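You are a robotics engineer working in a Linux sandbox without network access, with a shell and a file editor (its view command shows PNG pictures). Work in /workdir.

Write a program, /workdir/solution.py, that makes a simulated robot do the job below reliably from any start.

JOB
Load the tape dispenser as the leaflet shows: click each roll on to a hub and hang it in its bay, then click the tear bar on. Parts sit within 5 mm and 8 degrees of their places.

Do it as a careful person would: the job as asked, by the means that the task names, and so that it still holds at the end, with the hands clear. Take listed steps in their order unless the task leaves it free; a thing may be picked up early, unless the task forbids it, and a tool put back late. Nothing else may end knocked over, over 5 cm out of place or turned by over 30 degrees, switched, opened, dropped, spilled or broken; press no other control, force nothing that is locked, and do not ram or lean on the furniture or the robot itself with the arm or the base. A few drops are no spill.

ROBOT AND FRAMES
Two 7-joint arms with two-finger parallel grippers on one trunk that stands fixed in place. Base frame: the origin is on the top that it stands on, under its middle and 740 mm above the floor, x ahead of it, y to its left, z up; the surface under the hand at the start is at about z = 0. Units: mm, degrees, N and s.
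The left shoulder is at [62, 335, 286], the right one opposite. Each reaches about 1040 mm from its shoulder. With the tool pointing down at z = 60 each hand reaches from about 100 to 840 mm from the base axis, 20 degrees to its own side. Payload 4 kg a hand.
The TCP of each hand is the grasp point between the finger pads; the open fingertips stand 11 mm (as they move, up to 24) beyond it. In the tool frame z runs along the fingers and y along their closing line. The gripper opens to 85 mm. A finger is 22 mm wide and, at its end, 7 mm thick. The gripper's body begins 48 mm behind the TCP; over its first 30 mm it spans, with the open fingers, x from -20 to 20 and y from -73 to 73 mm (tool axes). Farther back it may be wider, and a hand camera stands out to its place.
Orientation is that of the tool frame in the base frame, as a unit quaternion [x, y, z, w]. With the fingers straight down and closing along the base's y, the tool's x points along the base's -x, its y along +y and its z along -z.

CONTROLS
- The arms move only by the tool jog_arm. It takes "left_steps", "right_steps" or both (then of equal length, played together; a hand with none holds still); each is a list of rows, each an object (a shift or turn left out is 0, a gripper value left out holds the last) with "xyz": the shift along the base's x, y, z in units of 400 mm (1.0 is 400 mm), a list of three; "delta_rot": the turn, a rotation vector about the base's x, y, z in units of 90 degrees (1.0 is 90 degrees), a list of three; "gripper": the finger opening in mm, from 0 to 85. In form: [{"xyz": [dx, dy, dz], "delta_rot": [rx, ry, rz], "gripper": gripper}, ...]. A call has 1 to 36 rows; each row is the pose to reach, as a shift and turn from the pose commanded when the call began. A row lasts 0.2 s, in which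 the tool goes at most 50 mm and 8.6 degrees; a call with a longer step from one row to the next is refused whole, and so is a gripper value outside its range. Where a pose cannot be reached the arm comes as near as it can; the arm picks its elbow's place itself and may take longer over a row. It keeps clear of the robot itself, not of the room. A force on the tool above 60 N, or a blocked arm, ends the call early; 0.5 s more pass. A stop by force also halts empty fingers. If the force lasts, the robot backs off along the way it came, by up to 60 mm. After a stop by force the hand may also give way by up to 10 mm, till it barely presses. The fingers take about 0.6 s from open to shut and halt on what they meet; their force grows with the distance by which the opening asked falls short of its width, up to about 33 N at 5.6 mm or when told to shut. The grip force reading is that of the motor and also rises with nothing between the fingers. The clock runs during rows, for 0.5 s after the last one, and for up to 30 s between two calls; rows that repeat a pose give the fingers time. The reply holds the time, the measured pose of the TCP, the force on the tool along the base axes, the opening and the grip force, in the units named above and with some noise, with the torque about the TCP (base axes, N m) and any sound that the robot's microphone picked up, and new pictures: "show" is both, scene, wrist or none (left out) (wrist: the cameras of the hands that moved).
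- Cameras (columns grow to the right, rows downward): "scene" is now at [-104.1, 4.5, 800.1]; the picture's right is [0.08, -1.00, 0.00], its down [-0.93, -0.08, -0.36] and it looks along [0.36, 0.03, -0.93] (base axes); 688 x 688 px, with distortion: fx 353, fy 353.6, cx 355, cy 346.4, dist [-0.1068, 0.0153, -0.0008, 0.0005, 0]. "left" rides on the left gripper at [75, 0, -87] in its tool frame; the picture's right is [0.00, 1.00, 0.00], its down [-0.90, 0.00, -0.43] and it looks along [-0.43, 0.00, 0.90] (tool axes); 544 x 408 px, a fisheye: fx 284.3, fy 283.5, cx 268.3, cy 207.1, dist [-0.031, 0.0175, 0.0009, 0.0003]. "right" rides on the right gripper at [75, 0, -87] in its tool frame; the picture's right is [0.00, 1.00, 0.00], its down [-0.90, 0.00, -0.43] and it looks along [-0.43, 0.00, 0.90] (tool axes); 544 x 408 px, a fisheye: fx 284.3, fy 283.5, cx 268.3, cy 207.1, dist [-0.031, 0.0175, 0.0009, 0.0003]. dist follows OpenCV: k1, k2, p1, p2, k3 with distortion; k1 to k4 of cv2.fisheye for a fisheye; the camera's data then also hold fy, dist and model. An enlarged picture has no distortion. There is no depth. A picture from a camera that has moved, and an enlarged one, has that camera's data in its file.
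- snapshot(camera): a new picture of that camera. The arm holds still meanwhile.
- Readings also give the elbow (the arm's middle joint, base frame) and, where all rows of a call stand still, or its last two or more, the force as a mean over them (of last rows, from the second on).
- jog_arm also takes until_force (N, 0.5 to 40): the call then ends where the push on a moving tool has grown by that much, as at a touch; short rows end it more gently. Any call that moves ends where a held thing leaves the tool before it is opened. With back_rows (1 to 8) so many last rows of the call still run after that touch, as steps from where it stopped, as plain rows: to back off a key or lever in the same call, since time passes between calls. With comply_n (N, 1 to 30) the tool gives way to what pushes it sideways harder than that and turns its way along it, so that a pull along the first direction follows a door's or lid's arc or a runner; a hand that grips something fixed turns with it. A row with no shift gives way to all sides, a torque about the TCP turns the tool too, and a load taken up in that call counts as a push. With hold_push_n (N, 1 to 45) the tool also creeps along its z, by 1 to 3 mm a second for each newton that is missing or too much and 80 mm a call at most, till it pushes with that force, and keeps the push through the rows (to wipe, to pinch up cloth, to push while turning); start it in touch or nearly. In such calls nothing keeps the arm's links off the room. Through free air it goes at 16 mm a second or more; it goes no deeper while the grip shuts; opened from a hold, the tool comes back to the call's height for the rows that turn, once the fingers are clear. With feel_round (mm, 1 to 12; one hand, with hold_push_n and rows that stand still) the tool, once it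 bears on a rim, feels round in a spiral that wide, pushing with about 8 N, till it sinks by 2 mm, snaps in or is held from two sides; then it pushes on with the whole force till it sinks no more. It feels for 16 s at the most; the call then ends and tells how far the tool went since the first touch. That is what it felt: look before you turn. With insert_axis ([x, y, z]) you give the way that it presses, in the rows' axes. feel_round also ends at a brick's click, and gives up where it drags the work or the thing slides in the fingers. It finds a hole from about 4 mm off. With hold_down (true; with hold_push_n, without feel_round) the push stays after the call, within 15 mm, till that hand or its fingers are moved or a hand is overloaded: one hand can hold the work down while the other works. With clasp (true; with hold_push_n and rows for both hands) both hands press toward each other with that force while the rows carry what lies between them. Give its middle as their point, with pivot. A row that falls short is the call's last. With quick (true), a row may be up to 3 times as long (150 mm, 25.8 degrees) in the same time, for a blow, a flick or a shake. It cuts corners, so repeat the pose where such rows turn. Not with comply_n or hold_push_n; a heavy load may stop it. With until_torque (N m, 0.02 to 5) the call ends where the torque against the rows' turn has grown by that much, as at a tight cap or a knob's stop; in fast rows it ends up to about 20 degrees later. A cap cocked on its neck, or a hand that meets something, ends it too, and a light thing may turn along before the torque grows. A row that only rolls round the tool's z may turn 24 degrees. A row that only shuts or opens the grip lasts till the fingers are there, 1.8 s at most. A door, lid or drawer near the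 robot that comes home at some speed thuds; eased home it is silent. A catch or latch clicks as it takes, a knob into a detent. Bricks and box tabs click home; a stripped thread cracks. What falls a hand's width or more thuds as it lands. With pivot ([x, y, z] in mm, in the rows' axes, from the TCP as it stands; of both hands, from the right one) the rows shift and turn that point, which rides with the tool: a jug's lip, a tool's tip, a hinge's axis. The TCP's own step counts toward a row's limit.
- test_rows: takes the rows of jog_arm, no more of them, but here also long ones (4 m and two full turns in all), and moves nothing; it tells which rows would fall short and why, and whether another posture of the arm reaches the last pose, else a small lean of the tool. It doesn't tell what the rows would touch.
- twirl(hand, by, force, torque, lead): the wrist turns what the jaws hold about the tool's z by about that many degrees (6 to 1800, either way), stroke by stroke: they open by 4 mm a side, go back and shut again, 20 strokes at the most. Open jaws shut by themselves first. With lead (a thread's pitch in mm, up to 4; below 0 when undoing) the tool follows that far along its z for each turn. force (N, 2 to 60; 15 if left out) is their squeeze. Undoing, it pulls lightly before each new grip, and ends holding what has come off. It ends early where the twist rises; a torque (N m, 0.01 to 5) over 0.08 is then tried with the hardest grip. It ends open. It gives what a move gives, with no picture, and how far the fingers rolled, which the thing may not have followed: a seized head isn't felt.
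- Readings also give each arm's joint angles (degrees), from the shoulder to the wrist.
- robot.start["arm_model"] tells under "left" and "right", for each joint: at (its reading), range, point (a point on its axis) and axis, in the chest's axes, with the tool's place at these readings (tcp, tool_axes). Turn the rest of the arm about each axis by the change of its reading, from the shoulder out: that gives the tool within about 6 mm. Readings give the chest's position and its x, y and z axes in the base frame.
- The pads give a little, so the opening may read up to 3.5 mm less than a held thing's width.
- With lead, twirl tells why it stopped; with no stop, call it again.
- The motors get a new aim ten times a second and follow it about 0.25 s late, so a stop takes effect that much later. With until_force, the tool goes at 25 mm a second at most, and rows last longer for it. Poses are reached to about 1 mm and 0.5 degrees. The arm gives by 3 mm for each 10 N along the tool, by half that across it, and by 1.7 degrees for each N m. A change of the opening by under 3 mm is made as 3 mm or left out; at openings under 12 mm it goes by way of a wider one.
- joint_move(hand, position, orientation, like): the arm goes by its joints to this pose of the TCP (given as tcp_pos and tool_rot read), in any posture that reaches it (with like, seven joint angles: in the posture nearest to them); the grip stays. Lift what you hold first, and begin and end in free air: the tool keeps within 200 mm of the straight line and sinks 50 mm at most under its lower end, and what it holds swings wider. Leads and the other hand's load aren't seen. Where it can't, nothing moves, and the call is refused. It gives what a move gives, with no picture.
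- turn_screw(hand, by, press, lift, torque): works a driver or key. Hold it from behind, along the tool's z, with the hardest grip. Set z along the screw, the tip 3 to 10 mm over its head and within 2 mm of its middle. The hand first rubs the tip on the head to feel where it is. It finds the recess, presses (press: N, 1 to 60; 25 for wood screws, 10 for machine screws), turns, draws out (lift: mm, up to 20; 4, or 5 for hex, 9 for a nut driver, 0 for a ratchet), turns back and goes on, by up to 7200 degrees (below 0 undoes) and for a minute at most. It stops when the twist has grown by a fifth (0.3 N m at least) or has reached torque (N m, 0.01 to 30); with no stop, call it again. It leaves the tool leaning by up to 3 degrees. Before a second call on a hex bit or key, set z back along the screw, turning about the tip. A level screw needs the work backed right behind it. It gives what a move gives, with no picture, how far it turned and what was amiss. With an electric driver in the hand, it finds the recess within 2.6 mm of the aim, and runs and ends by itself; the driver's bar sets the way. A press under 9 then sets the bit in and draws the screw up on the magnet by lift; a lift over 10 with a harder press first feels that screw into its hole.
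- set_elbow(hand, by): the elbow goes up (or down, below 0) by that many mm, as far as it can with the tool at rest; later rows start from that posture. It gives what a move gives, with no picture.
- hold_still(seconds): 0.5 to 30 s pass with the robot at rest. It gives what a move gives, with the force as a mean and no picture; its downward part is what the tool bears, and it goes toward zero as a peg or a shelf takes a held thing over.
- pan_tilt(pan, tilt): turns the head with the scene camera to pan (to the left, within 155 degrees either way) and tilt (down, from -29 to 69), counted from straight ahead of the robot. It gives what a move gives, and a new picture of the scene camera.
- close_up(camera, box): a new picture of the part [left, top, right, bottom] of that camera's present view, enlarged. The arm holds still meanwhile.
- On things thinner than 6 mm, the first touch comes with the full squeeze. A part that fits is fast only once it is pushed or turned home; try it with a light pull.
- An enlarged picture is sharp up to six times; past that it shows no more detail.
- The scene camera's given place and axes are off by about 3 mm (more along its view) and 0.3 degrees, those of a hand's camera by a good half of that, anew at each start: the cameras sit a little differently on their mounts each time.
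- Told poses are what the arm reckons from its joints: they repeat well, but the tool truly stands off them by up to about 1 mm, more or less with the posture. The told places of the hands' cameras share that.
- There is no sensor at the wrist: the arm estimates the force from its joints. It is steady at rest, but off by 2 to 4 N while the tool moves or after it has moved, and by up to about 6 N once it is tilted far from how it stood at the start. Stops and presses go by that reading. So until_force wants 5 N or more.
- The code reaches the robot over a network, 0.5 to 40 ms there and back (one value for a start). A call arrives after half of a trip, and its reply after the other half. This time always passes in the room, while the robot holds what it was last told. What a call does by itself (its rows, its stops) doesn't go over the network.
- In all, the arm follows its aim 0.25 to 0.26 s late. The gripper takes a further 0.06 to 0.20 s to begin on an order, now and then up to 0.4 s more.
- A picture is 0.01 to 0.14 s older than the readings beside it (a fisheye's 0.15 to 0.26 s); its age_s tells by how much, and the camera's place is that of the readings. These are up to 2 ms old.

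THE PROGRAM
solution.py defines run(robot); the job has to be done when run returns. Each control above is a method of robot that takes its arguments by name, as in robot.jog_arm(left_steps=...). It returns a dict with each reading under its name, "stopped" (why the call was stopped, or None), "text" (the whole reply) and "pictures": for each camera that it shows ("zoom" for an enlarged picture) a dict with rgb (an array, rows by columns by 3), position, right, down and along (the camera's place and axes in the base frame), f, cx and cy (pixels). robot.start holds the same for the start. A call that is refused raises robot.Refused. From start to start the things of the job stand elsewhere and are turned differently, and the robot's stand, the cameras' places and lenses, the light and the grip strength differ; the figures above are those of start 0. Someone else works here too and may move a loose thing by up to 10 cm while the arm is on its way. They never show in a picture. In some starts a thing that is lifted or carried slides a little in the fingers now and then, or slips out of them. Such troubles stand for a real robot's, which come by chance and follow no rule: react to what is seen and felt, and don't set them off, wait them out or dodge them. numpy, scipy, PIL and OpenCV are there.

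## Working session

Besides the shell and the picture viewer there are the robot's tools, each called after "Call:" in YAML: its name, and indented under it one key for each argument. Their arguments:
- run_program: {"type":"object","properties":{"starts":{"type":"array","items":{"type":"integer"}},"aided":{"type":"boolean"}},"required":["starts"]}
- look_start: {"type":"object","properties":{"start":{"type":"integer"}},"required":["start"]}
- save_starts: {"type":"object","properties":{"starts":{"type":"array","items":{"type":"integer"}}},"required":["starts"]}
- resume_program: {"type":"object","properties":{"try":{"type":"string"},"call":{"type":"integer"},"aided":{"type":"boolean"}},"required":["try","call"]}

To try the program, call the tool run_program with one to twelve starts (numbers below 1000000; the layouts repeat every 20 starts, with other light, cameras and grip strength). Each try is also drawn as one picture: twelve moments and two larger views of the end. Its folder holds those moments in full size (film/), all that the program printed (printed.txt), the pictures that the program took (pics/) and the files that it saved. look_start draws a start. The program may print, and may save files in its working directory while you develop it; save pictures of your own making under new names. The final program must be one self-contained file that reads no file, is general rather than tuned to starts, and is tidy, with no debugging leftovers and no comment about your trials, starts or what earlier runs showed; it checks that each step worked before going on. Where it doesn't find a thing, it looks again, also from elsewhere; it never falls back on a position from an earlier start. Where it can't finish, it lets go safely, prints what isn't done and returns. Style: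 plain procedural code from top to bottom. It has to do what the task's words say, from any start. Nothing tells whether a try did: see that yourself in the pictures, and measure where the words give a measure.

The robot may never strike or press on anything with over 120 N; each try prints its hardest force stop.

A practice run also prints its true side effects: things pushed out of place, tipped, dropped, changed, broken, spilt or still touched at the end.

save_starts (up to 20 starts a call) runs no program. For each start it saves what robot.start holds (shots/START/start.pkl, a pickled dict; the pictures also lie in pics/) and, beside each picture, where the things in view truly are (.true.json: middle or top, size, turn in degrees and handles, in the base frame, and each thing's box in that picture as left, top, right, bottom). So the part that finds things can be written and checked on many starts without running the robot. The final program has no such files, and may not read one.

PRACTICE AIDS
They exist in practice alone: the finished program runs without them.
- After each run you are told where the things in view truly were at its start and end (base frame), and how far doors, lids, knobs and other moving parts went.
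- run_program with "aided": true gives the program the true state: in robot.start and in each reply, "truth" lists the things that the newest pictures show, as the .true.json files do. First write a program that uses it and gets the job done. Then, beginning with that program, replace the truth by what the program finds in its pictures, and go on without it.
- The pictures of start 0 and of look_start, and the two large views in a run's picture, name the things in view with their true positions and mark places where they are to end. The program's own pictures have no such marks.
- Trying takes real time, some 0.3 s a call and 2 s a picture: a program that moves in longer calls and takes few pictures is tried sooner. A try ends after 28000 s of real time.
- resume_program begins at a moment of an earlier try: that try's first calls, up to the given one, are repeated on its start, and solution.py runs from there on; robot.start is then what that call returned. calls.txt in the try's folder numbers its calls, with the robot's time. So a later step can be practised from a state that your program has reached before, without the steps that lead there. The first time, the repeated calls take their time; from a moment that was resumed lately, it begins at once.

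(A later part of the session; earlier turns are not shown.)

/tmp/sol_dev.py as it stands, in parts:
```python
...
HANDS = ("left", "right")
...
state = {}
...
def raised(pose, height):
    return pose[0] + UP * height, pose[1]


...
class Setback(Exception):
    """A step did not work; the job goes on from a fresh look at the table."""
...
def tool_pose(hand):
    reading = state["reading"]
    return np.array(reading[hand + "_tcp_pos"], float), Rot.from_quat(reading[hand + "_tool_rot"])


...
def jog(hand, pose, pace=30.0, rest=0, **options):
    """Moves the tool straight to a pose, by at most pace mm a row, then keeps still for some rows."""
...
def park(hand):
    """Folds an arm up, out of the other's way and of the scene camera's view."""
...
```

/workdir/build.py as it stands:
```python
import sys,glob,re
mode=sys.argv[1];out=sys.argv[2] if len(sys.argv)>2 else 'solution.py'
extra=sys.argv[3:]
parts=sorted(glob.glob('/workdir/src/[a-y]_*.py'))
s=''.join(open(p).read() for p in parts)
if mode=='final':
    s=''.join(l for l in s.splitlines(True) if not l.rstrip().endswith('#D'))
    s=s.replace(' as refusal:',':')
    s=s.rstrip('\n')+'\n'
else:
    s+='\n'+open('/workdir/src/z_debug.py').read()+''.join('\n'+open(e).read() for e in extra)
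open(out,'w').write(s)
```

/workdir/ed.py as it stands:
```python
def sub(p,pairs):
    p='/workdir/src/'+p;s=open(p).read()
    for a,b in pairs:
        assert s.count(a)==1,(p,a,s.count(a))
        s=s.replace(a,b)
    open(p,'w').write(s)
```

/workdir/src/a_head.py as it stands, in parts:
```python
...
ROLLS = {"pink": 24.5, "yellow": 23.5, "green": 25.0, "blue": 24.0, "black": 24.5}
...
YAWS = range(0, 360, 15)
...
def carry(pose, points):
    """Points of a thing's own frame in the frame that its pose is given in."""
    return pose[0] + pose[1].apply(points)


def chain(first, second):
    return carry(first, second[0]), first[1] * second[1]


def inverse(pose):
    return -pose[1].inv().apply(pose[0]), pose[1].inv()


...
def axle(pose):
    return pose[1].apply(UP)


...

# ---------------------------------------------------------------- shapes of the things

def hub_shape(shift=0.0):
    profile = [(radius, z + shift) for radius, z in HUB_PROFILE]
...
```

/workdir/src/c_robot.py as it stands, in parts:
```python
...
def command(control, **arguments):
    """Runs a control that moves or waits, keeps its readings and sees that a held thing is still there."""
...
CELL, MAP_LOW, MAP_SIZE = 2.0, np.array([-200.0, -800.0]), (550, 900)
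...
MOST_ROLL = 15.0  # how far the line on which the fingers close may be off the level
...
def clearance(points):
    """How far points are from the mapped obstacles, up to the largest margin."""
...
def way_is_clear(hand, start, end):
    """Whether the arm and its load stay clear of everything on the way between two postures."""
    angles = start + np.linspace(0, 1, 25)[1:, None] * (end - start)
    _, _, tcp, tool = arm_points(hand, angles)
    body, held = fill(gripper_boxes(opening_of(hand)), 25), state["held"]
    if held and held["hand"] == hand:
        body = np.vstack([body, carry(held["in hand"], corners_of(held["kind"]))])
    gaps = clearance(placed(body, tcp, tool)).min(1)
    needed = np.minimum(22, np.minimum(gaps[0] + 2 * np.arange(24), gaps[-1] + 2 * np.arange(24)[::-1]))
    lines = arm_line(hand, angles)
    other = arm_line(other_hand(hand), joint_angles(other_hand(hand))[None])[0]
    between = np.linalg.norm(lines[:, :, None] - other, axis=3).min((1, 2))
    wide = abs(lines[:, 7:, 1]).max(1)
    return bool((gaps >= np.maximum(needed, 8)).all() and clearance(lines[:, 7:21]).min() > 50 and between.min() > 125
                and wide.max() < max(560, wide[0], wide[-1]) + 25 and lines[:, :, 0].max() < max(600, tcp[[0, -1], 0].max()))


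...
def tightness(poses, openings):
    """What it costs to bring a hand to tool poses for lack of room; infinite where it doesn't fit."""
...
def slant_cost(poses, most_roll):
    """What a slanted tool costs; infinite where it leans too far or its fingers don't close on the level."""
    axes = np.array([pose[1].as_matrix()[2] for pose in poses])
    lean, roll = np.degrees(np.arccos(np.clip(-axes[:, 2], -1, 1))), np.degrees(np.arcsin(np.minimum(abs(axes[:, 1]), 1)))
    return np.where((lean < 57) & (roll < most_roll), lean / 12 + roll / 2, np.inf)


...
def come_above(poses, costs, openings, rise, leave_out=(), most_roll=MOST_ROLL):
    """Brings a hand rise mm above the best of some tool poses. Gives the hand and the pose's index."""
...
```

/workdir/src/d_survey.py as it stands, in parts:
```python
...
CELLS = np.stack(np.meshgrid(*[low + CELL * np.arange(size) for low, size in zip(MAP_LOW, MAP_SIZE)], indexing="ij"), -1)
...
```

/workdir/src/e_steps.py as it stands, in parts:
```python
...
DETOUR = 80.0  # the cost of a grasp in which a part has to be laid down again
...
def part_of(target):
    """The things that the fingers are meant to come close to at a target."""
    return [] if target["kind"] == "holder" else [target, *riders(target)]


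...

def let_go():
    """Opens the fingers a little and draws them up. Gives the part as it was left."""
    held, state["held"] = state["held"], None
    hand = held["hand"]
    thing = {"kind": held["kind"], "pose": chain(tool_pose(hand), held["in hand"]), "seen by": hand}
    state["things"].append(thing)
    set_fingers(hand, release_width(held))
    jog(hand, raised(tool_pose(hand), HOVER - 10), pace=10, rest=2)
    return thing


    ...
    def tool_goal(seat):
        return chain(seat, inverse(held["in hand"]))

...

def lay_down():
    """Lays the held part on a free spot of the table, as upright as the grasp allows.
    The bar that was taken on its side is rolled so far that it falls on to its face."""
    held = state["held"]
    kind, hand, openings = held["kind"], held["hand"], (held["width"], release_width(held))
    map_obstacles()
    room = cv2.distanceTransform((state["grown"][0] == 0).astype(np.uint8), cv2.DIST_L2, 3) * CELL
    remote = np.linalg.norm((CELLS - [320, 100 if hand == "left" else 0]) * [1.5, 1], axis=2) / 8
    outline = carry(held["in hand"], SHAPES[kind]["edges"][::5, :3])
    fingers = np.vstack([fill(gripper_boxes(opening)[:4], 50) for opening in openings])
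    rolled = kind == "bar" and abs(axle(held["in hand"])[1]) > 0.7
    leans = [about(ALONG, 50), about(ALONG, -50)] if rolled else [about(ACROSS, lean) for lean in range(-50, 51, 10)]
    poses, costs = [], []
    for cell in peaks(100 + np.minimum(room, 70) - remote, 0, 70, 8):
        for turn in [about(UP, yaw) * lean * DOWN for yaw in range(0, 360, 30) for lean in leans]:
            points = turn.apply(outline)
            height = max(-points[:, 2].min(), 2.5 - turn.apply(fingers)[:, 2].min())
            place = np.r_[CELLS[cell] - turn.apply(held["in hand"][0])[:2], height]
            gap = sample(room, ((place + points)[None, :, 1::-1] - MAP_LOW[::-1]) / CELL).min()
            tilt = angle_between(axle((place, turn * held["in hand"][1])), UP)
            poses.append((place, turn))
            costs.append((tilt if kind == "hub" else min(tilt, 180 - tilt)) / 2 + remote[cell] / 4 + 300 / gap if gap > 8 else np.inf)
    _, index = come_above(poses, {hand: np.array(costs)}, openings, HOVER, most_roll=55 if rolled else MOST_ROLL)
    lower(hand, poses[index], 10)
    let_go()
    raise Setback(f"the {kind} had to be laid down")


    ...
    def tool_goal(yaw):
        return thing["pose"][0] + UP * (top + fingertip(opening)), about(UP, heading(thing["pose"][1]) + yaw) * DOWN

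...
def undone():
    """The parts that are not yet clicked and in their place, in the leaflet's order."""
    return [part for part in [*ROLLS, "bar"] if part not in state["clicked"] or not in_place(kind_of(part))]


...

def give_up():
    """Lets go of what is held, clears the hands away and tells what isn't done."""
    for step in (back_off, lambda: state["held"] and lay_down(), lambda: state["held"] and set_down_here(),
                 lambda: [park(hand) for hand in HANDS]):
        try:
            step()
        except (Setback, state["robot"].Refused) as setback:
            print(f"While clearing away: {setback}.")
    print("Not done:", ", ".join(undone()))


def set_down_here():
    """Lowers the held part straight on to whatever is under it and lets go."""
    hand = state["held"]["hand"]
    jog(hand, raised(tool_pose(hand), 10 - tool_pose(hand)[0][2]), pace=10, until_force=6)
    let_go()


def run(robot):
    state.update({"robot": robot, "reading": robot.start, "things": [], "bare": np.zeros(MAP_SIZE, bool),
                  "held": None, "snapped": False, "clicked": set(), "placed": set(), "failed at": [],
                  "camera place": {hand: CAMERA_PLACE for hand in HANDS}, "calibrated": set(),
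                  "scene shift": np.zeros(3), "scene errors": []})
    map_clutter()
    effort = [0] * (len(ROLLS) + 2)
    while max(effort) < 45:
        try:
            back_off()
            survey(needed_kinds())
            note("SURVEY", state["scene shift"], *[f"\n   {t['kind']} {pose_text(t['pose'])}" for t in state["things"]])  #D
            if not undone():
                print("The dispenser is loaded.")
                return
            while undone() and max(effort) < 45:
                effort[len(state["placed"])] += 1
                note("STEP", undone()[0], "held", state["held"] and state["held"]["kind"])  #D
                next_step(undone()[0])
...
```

```bash
cd /workdir && sed -n 300,364p src/c_robot.py; cat ed.py; cat sm.py; cat x_drop.py
```

```text
    """What it costs to bring a hand to tool poses for lack of room; infinite where it doesn't fit."""
    places, turns = np.array([p[0] for p in poses]), np.array([p[1].as_matrix() for p in poses])
    fingers = np.vstack([fill(gripper_boxes(opening)[:4], 7) for opening in openings])
    gaps = np.sort(clearance(placed(fingers, places, turns)), 1)[:, [0, 10, 40]]
    body_gap = clearance(placed(fill(gripper_boxes(max(openings))[4:], 14), places, turns)).min(1)
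    return np.where((gaps[:, 0] > 1.0) & (body_gap > 5), (12 / (gaps + 1)).sum(1) + 150 / (body_gap + 1), np.inf)


def slant_cost(poses, most_roll):
    """What a slanted tool costs; infinite where it leans too far or its fingers don't close on the level."""
    axes = np.array([pose[1].as_matrix()[2] for pose in poses])
    lean, roll = np.degrees(np.arccos(np.clip(-axes[:, 2], -1, 1))), np.degrees(np.arcsin(np.minimum(abs(axes[:, 1]), 1)))
    return np.where((lean < 57) & (roll < most_roll), lean / 12 + roll / 2, np.inf)


def rank_poses(poses, costs, openings, rise, most=200, most_roll=MOST_ROLL):
    """Ranks tool poses, with their costs for each hand, by how well it can come down on them from rise mm above.

    Gives rows (cost, hand, index of the pose, joint angles above it), the best first."""
    places, turns = np.array([p[0] for p in poses]), np.array([p[1].as_matrix() for p in poses])
    shared = slant_cost(poses, most_roll)
    level = np.flatnonzero(np.isfinite(shared))
    if len(level):
        shared[level] += tightness([poses[i] for i in level], openings)
    ranked = []
    for hand in costs:
        total = shared + costs[hand]
        chosen = np.argsort(total)[:min(most, np.isfinite(total).sum())]
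        if len(chosen) == 0:
            continue
        guess = np.stack([first_guess(hand, places[chosen], turns[chosen], out) for out in (-15, 25, 60)], 1)
        chosen = np.repeat(chosen, 3)
        low, low_reached = solve_angles(hand, places[chosen], turns[chosen], guess.reshape(-1, 7), 22)
        high, high_reached = solve_angles(hand, places[chosen] + UP * rise, turns[chosen], low, 7)
        other = REST_ANGLES[other_hand(hand)]
        total = total[chosen] + np.maximum(posture_cost(hand, low, other), posture_cost(hand, high, other))
        total += abs(high - joint_angles(hand)).max(1) / 60
        total[~(low_reached & high_reached) | (abs(high - low).max(1) > 45)] = np.inf
        ranked += [(total[i], hand, chosen[i], high[i]) for i in np.flatnonzero(np.isfinite(total))]
    return sorted(ranked, key=lambda row: row[0])


def come_above(poses, costs, openings, rise, leave_out=(), most_roll=MOST_ROLL):
    """Brings a hand rise mm above the best of some tool poses. Gives the hand and the pose's index."""
    map_obstacles(leave_out)
    ranked = rank_poses(poses, costs, openings, rise, most_roll=most_roll)
    note("ranked", len(ranked), [(round(float(c), 1), h, int(i)) for c, h, i, _ in ranked[:3]], ranked[0][3].round() if ranked else "")  #D
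    tried = []
    for _, hand, index, angles in ranked:
        if any(hand == h and abs(angles - a).max() < 15 for h, a in tried):
            continue
        tried.append((hand, angles))
        park(other_hand(hand))
        map_obstacles()
        if travel(hand, raised(poses[index], rise), angles):
            drop = list((poses[index][0] - tool_pose(hand)[0]) / 400)
            reply = state["robot"].test_rows(**{hand + "_steps": [{"xyz": drop}]})
            if not any("fall short" in key for key in reply):
                return hand, index
            note("short", reply["text"])  #D
        if len(tried) > 12:
            break
    raise NoWay("no hand can get there")


def sub(p,pairs):
    p='/workdir/src/'+p;s=open(p).read()
    for a,b in pairs:
        assert s.count(a)==1,(p,a,s.count(a))
        s=s.replace(a,b)
    open(p,'w').write(s)
import sys,glob,re
for d in sorted(glob.glob(f'/workdir/runs/{sys.argv[1]}*')):
    L=open(d+'/log.txt').read().split('\n')
    off=[l for l in L if 'off seat' in l];sl=[]
    for l in L:
        if 'in hand' in l:
            v=[list(map(float,x.split())) for x in re.findall(r'\[([^\]]*)\]',l)]
            dd=max(abs(a-b) for a,b in zip(v[0],v[1]));rr=max(map(abs,v[2]))
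            if dd>2 or rr>4: sl.append(f'{dd:.0f}mm/{rr:.0f}d')
    lo={}
    for l in L:
        if l.startswith('SEE'):
            w=l.split();k=w[2][0]+':'+('loaded' if 'loaded' in l else w[3] if w[3] in('hub','bar','holder','dispenser') else 'roll');s=float(w[-1])
            if .45<s<.62: lo.setdefault(k,[]).append(s)
    fs=[re.search(r"'hold_push_n': (\d+)",l).group(1) for l in L if 'hold_push_n' in l and 'snap' in l]
    print(d.split('/')[-1],'slides',sl,'low',lo,'snap',','.join(fs),'noway',sum('no clear way' in l for l in L),'ranked0',sum(l.startswith('ranked 0') for l in L),'steps',sum(l.startswith('STEP') for l in L))
_put, _command = put, command
def put():
    held = state['held']
    if 'rng' not in state:
        state['rng'] = np.random.default_rng(int(abs(state['robot'].start['left_tcp_pos'][1]) * 10) + SEED)
        r = state['rng']; state['puts'] = {}
        state['plan'] = {(g, int(k)) for g, n in PLAN.items() for k in r.choice(5 if g != 'bar' else 1, n, replace=False)}
        note('PLAN', state['plan'])
    k = held['kind']; g = 'loaded' if 'loaded' in k else 'roll' if k in ROLLS else k
    key = (g, sum('loaded' in p for p in state['placed']) if g != 'bar' else 0)
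    if key in state['plan']:
        state['plan'].discard(key); state['drop'] = True
    _put()
def command(control, **a):
    if control == 'joint_move' and state.get('drop') and state['held'] and a['hand'] == state['held']['hand']:
        state['drop'] = False; hand = a['hand']; robot = state['robot']
        s = float(np.clip(state['rng'].uniform(-0.1, 1.2), 0.02, 1))
        j = joint_angles(hand); j = j + s * (np.array(a['like']) - j)
        _, _, p, t = arm_points(hand, j[None])
        robot.joint_move(hand=hand, position=list(p[0]), orientation=list(Rot.from_matrix(t[0]).as_quat()), like=list(j))
        note('DROP', state['held']['kind'], p[0], s); print('test drop', state['held']['kind'], p[0].round())
        robot.jog_arm(**{hand + '_steps': [{'gripper': state['held']['width'] + 10}]})
        return _command('jog_arm', **{hand + '_steps': [{'gripper': 0.0}]})
    return _command(control, **a)
```

```bash
cd /workdir && cp -r src src_v2 && python3 - <<'E'
from ed import sub
sub('e_steps.py',[
('''    let_go()
    raise Setback(f"the {kind} had to be laid down")
''','''    let_go()
'''),
('''        lay_down()
    elif kind == "bar" and''','''        lay_down()
        raise Setback(f"the {held['kind']} had to be laid down")
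    elif kind == "bar" and'''),
('''def give_up():
    """Lets go of what is held, clears the hands away and tells what isn't done."""
    for step in (back_off, lambda: state["held"] and lay_down(), lambda: state["held"] and set_down_here(),
                 lambda: [park(hand) for hand in HANDS]):
        try:
            step()
        except (Setback, state["robot"].Refused) as setback:
            print(f"While clearing away: {setback}.")
    print("Not done:", ", ".join(undone()))


def set_down_here():
    """Lowers the held part straight on to whatever is under it and lets go."""
    hand = state["held"]["hand"]
    jog(hand, raised(tool_pose(hand), 10 - tool_pose(hand)[0][2]), pace=10, until_force=6)
    let_go()
''','''def set_down_here():
    """Lowers the held part straight on to whatever is under it and lets go."""
    hand = state["held"]["hand"]
    jog(hand, raised(tool_pose(hand), 10 - tool_pose(hand)[0][2]), pace=10, until_force=6)
    let_go()


def attempt(step, *arguments):
    """Does a step of clearing away, and tells if it fails."""
    try:
        step(*arguments)
    except (Setback, state["robot"].Refused) as setback:
        print(f"While clearing away: {setback}.")


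def give_up():
    """Lets go of what is held, clears the hands away and tells what isn't done."""
    attempt(back_off)
    for step in (lay_down, set_down_here):
        if state["held"]:
            attempt(step)
    for hand in HANDS:
        attempt(park, hand)
    print("Not done:", ", ".join(undone()))
'''),
])
E
python3 build.py final /tmp/f.py && python3 - <<'E'
import ast,re
s=open('/tmp/f.py').read();t=ast.parse(s)
names={}
for n in ast.walk(t):
    if isinstance(n,ast.Name) and isinstance(n.ctx,ast.Load): names[n.id]=names.get(n.id,0)+1
for n in t.body:
    if isinstance(n,ast.FunctionDef):
        if n.name not in names: print('unused fn',n.name)
        st={x.id for x in ast.walk(n) if isinstance(x,ast.Name) and isinstance(x.ctx,ast.Store)}|{a.arg for a in n.args.args}
        ld={x.id for x in ast.walk(n) if isinstance(x,ast.Name) and isinstance(x.ctx,ast.Load)}
        if st-ld-{'_'}: print(n.name,'unused',st-ld-{'_'})
        if not ast.get_docstring(n) and len(n.body)>2: print('nodoc',n.name)
    elif isinstance(n,ast.Assign):
        for x in ast.walk(n):
            if isinstance(x,ast.Name) and isinstance(x.ctx,ast.Store) and x.id not in names: print('unused',x.id)
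import builtins
defined={n.name for n in t.body if isinstance(n,(ast.FunctionDef,ast.ClassDef))}|{x.id for x in ast.walk(t) if isinstance(x,ast.Name) and isinstance(x.ctx,ast.Store)}|{a.arg for x in ast.walk(t) if isinstance(x,ast.arguments) for a in x.args+([x.vararg] if x.vararg else [])+([x.kwarg] if x.kwarg else [])}|{x.name for x in ast.walk(t) if isinstance(x,(ast.FunctionDef,ast.ExceptHandler))}
print('undefined',[n for n in names if n not in defined and not hasattr(builtins,n)])
for i,l in enumerate(s.split('\n'),1):
    if len(l)>120: print(i,len(l),l)
print(len(s.split('\n')))
E
```

```text
nodoc hub_shape
nodoc roll_shape
nodoc loaded_shape
nodoc bar_shape
nodoc holder_shape
nodoc dispenser_shape
unused _
unused fn run
nodoc run
undefined ['np', 'Rot', 'cv2', 'ConvexHull']
214 122     finger = [((-11, 11), (half, half + 7.5), (tip - 37.5, tip)), ((-8, 8), (half + 7, half + 13.5), (tip - 40, tip - 6))]
386 123             step = np.linalg.solve(slopes.T @ (slopes * weights[:, None]) + np.eye(6), slopes.T @ (weights * gaps) - moved)
573 123     i, j = np.moveaxis(np.clip(np.round((points[..., :2] - MAP_LOW) / CELL), 0, np.array(MAP_SIZE) - 1).astype(int), -1, 0)
632 125                 and wide.max() < max(560, wide[0], wide[-1]) + 25 and lines[:, :, 0].max() < max(600, tcp[[0, -1], 0].max()))
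664 125             reply = command("joint_move", hand=hand, position=list(place), orientation=list(turn.as_quat()), like=list(stop))
697 122     lean, roll = np.degrees(np.arccos(np.clip(-axes[:, 2], -1, 1))), np.degrees(np.arcsin(np.minimum(abs(axes[:, 1]), 1)))
751 121 CELLS = np.stack(np.meshgrid(*[low + CELL * np.arange(size) for low, size in zip(MAP_LOW, MAP_SIZE)], indexing="ij"), -1)
898 121     """The pose on the line of sight through a place at which a thing rests on the holder, the dispenser or the table."""
1149 126     return 2 * ROLLS[kind.split()[0]], -6.5, YAWS, (-40, -45, -50, -60, 60, -75, 75, -90, 90, -105, 105, -120, 120, -135, 135)
1208 125     if abs(axle(thing["pose"])[2]) < 0.25 and np.isinf(slant_cost(poses, MOST_ROLL) + tightness(poses, (width + 14,))).all():
1237 122             if (abs(carry(inverse(holder["pose"]), thing["pose"][0])[:2]) < (200, 70)).all() and thing["pose"][0][2] < 24:
1258 123     state["held"] = {"kind": kind, "hand": hand, "width": width, "in hand": chain(inverse(tool_pose(hand)), thing["pose"]),
1305 121     _, index = come_above([tool_goal(seat) for seat in seats], {hand: costs}, (width, width + 12), rise, part_of(target))
1355 134             costs.append((tilt if kind == "hub" else min(tilt, 180 - tilt)) / 2 + remote[cell] / 4 + 300 / gap if gap > 8 else np.inf)
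1502
```

```bash
cd /workdir && python3 - <<'E'
from ed import sub
sub('a_head.py',[
('''    finger = [((-11, 11), (half, half + 7.5), (tip - 37.5, tip)), ((-8, 8), (half + 7, half + 13.5), (tip - 40, tip - 6))]
''','''    finger = [((-11, 11), (half, half + 7.5), (tip - 37.5, tip)),
              ((-8, 8), (half + 7, half + 13.5), (tip - 40, tip - 6))]
'''),
('''# ---------------------------------------------------------------- shapes of the things
''','''# ---------------------------------------------------------------- shapes of the things
# A shape has edge points, round walls (radius, bottom, top) whose outline depends on the view, and convex solids.
'''),
])
sub('b_vision.py',[
('''            step = np.linalg.solve(slopes.T @ (slopes * weights[:, None]) + np.eye(6), slopes.T @ (weights * gaps) - moved)
''','''            weighted = slopes.T * weights
            step = np.linalg.solve(weighted @ slopes + np.eye(6), weighted @ gaps - moved)
'''),
])
sub('c_robot.py',[
('''    i, j = np.moveaxis(np.clip(np.round((points[..., :2] - MAP_LOW) / CELL), 0, np.array(MAP_SIZE) - 1).astype(int), -1, 0)
''','''    cells = np.clip(np.round((points[..., :2] - MAP_LOW) / CELL), 0, np.array(MAP_SIZE) - 1).astype(int)
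    i, j = cells[..., 0], cells[..., 1]
'''),
('''    return bool((gaps >= np.maximum(needed, 8)).all() and clearance(lines[:, 7:21]).min() > 50 and between.min() > 125
                and wide.max() < max(560, wide[0], wide[-1]) + 25 and lines[:, :, 0].max() < max(600, tcp[[0, -1], 0].max()))
''','''    clear = (gaps >= np.maximum(needed, 8)).all() and clearance(lines[:, 7:21]).min() > 50 and between.min() > 125
    narrow = wide.max() < max(560, wide[0], wide[-1]) + 25
    return bool(clear and narrow and lines[:, :, 0].max() < max(600, tcp[[0, -1], 0].max()))
'''),
('''            reply = command("joint_move", hand=hand, position=list(place), orientation=list(turn.as_quat()), like=list(stop))
''','''            reply = command("joint_move", hand=hand, position=list(place), orientation=list(turn.as_quat()),
                            like=list(stop))
'''),
('''    lean, roll = np.degrees(np.arccos(np.clip(-axes[:, 2], -1, 1))), np.degrees(np.arcsin(np.minimum(abs(axes[:, 1]), 1)))
''','''    lean = np.degrees(np.arccos(np.clip(-axes[:, 2], -1, 1)))
    roll = np.degrees(np.arcsin(np.minimum(abs(axes[:, 1]), 1)))
'''),
])
sub('d_survey.py',[
('''CELLS = np.stack(np.meshgrid(*[low + CELL * np.arange(size) for low, size in zip(MAP_LOW, MAP_SIZE)], indexing="ij"), -1)
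''','''CELLS = MAP_LOW + CELL * np.dstack(np.indices(MAP_SIZE))
'''),
('''    """The pose on the line of sight through a place at which a thing rests on the holder, the dispenser or the table."""
''','''    """The pose on the line of sight through a place at which a thing rests on the holder, dispenser or table."""
'''),
])
sub('e_steps.py',[
('''    return 2 * ROLLS[kind.split()[0]], -6.5, YAWS, (-40, -45, -50, -60, 60, -75, 75, -90, 90, -105, 105, -120, 120, -135, 135)
''','''    pitches = (-40, -45, -50, -60, 60, -75, 75, -90, 90, -105, 105, -120, 120, -135, 135)
    return 2 * ROLLS[kind.split()[0]], -6.5, YAWS, pitches
'''),
('''    if abs(axle(thing["pose"])[2]) < 0.25 and np.isinf(slant_cost(poses, MOST_ROLL) + tightness(poses, (width + 14,))).all():
''','''    on_its_side = abs(axle(thing["pose"])[2]) < 0.25
    if on_its_side and np.isinf(slant_cost(poses, MOST_ROLL) + tightness(poses, (width + 14,))).all():
'''),
('''            if (abs(carry(inverse(holder["pose"]), thing["pose"][0])[:2]) < (200, 70)).all() and thing["pose"][0][2] < 24:
''','''            beside = (abs(carry(inverse(holder["pose"]), thing["pose"][0])[:2]) < (200, 70)).all()
            if beside and thing["pose"][0][2] < 24:
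'''),
('''    state["held"] = {"kind": kind, "hand": hand, "width": width, "in hand": chain(inverse(tool_pose(hand)), thing["pose"]),
                     "tries": 2 if costs[hand][index] < DETOUR else 0}
''','''    state["held"] = {"kind": kind, "hand": hand, "width": width, "tries": 2 if costs[hand][index] < DETOUR else 0,
                     "in hand": chain(inverse(tool_pose(hand)), thing["pose"])}
'''),
('''    _, index = come_above([tool_goal(seat) for seat in seats], {hand: costs}, (width, width + 12), rise, part_of(target))
''','''    goals = [tool_goal(seat) for seat in seats]
    _, index = come_above(goals, {hand: costs}, (width, width + 12), rise, part_of(target))
'''),
('''            poses.append((place, turn))
            costs.append((tilt if kind == "hub" else min(tilt, 180 - tilt)) / 2 + remote[cell] / 4 + 300 / gap if gap > 8 else np.inf)
''','''            tilt = tilt if kind == "hub" else min(tilt, 180 - tilt)
            poses.append((place, turn))
            costs.append(tilt / 2 + remote[cell] / 4 + 300 / gap if gap > 8 else np.inf)
'''),
])
E
python3 build.py final solution.py && awk 'length>120{print FILENAME": "FNR}' solution.py; python3 -c "
import solution as s, numpy as np
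C=np.stack(np.meshgrid(*[low + s.CELL * np.arange(size) for low, size in zip(s.MAP_LOW, s.MAP_SIZE)], indexing='ij'), -1)
print(abs(C-s.CELLS).max(), s.CELLS.shape, s.CELLS.dtype)"; grep -n "#D\|note(\|mark(\|trace(\|keep(" solution.py; grep -n "#" solution.py | head -50
```

```text
0.0 (550, 900, 2) float64
13:# The leaflet's order, from left to right as seen from the tear bar's side, and each roll's radius.
16:# Hubs and rolls have their origin in their middle and z along the axle, the flange toward -z.
20:ROLL_SEAT = 1.0  # how far a clicked roll's middle lies along the axle from its hub's
22:# The holder and the dispenser have their origin on the table under their middle and x along them.
23:# The dispenser's x runs from the first bay to the last, and the rail for the bar lies toward -y.
42:# ---------------------------------------------------------------- geometry
139:# ---------------------------------------------------------------- shapes of the things
140:# A shape has edge points, round walls (radius, bottom, top) whose outline depends on the view, and convex solids.
232:# The poses in the dispenser that the parts are to end in.
244:# ---------------------------------------------------------------- fitting shapes to pictures
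307:        edges = edges[~grazed | (edges[:, 6] == 0)]  # the rings on a face run together when it is seen edge-on
396:# ---------------------------------------------------------------- the robot's controls
499:# ---------------------------------------------------------------- arm postures and free space
503:MOST_ROLL = 15.0  # how far the line on which the fingers close may be off the level
756:# ---------------------------------------------------------------- finding the things
760:# Redness, blueness and brightness, as logarithms of their ratio to the table's, and how much they vary.
768:# The tilts of the axle at which the round parts can come to rest, the likeliest first.
1061:# ---------------------------------------------------------------- measuring, taking and setting down
1063:HOVER = 60.0  # how far above its place a part is carried
1064:DETOUR = 80.0  # the cost of a grasp in which a part has to be laid down again
1150:    if kind == "hub" and axle(thing["pose"])[2] < -0.85:  # on its head, it can be had only by its flange
1408:# ---------------------------------------------------------------- the job
```

```bash
cd /workdir && python3 build.py dev solution.py && python3 -c "import solution"
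```

```text
(no output)
```

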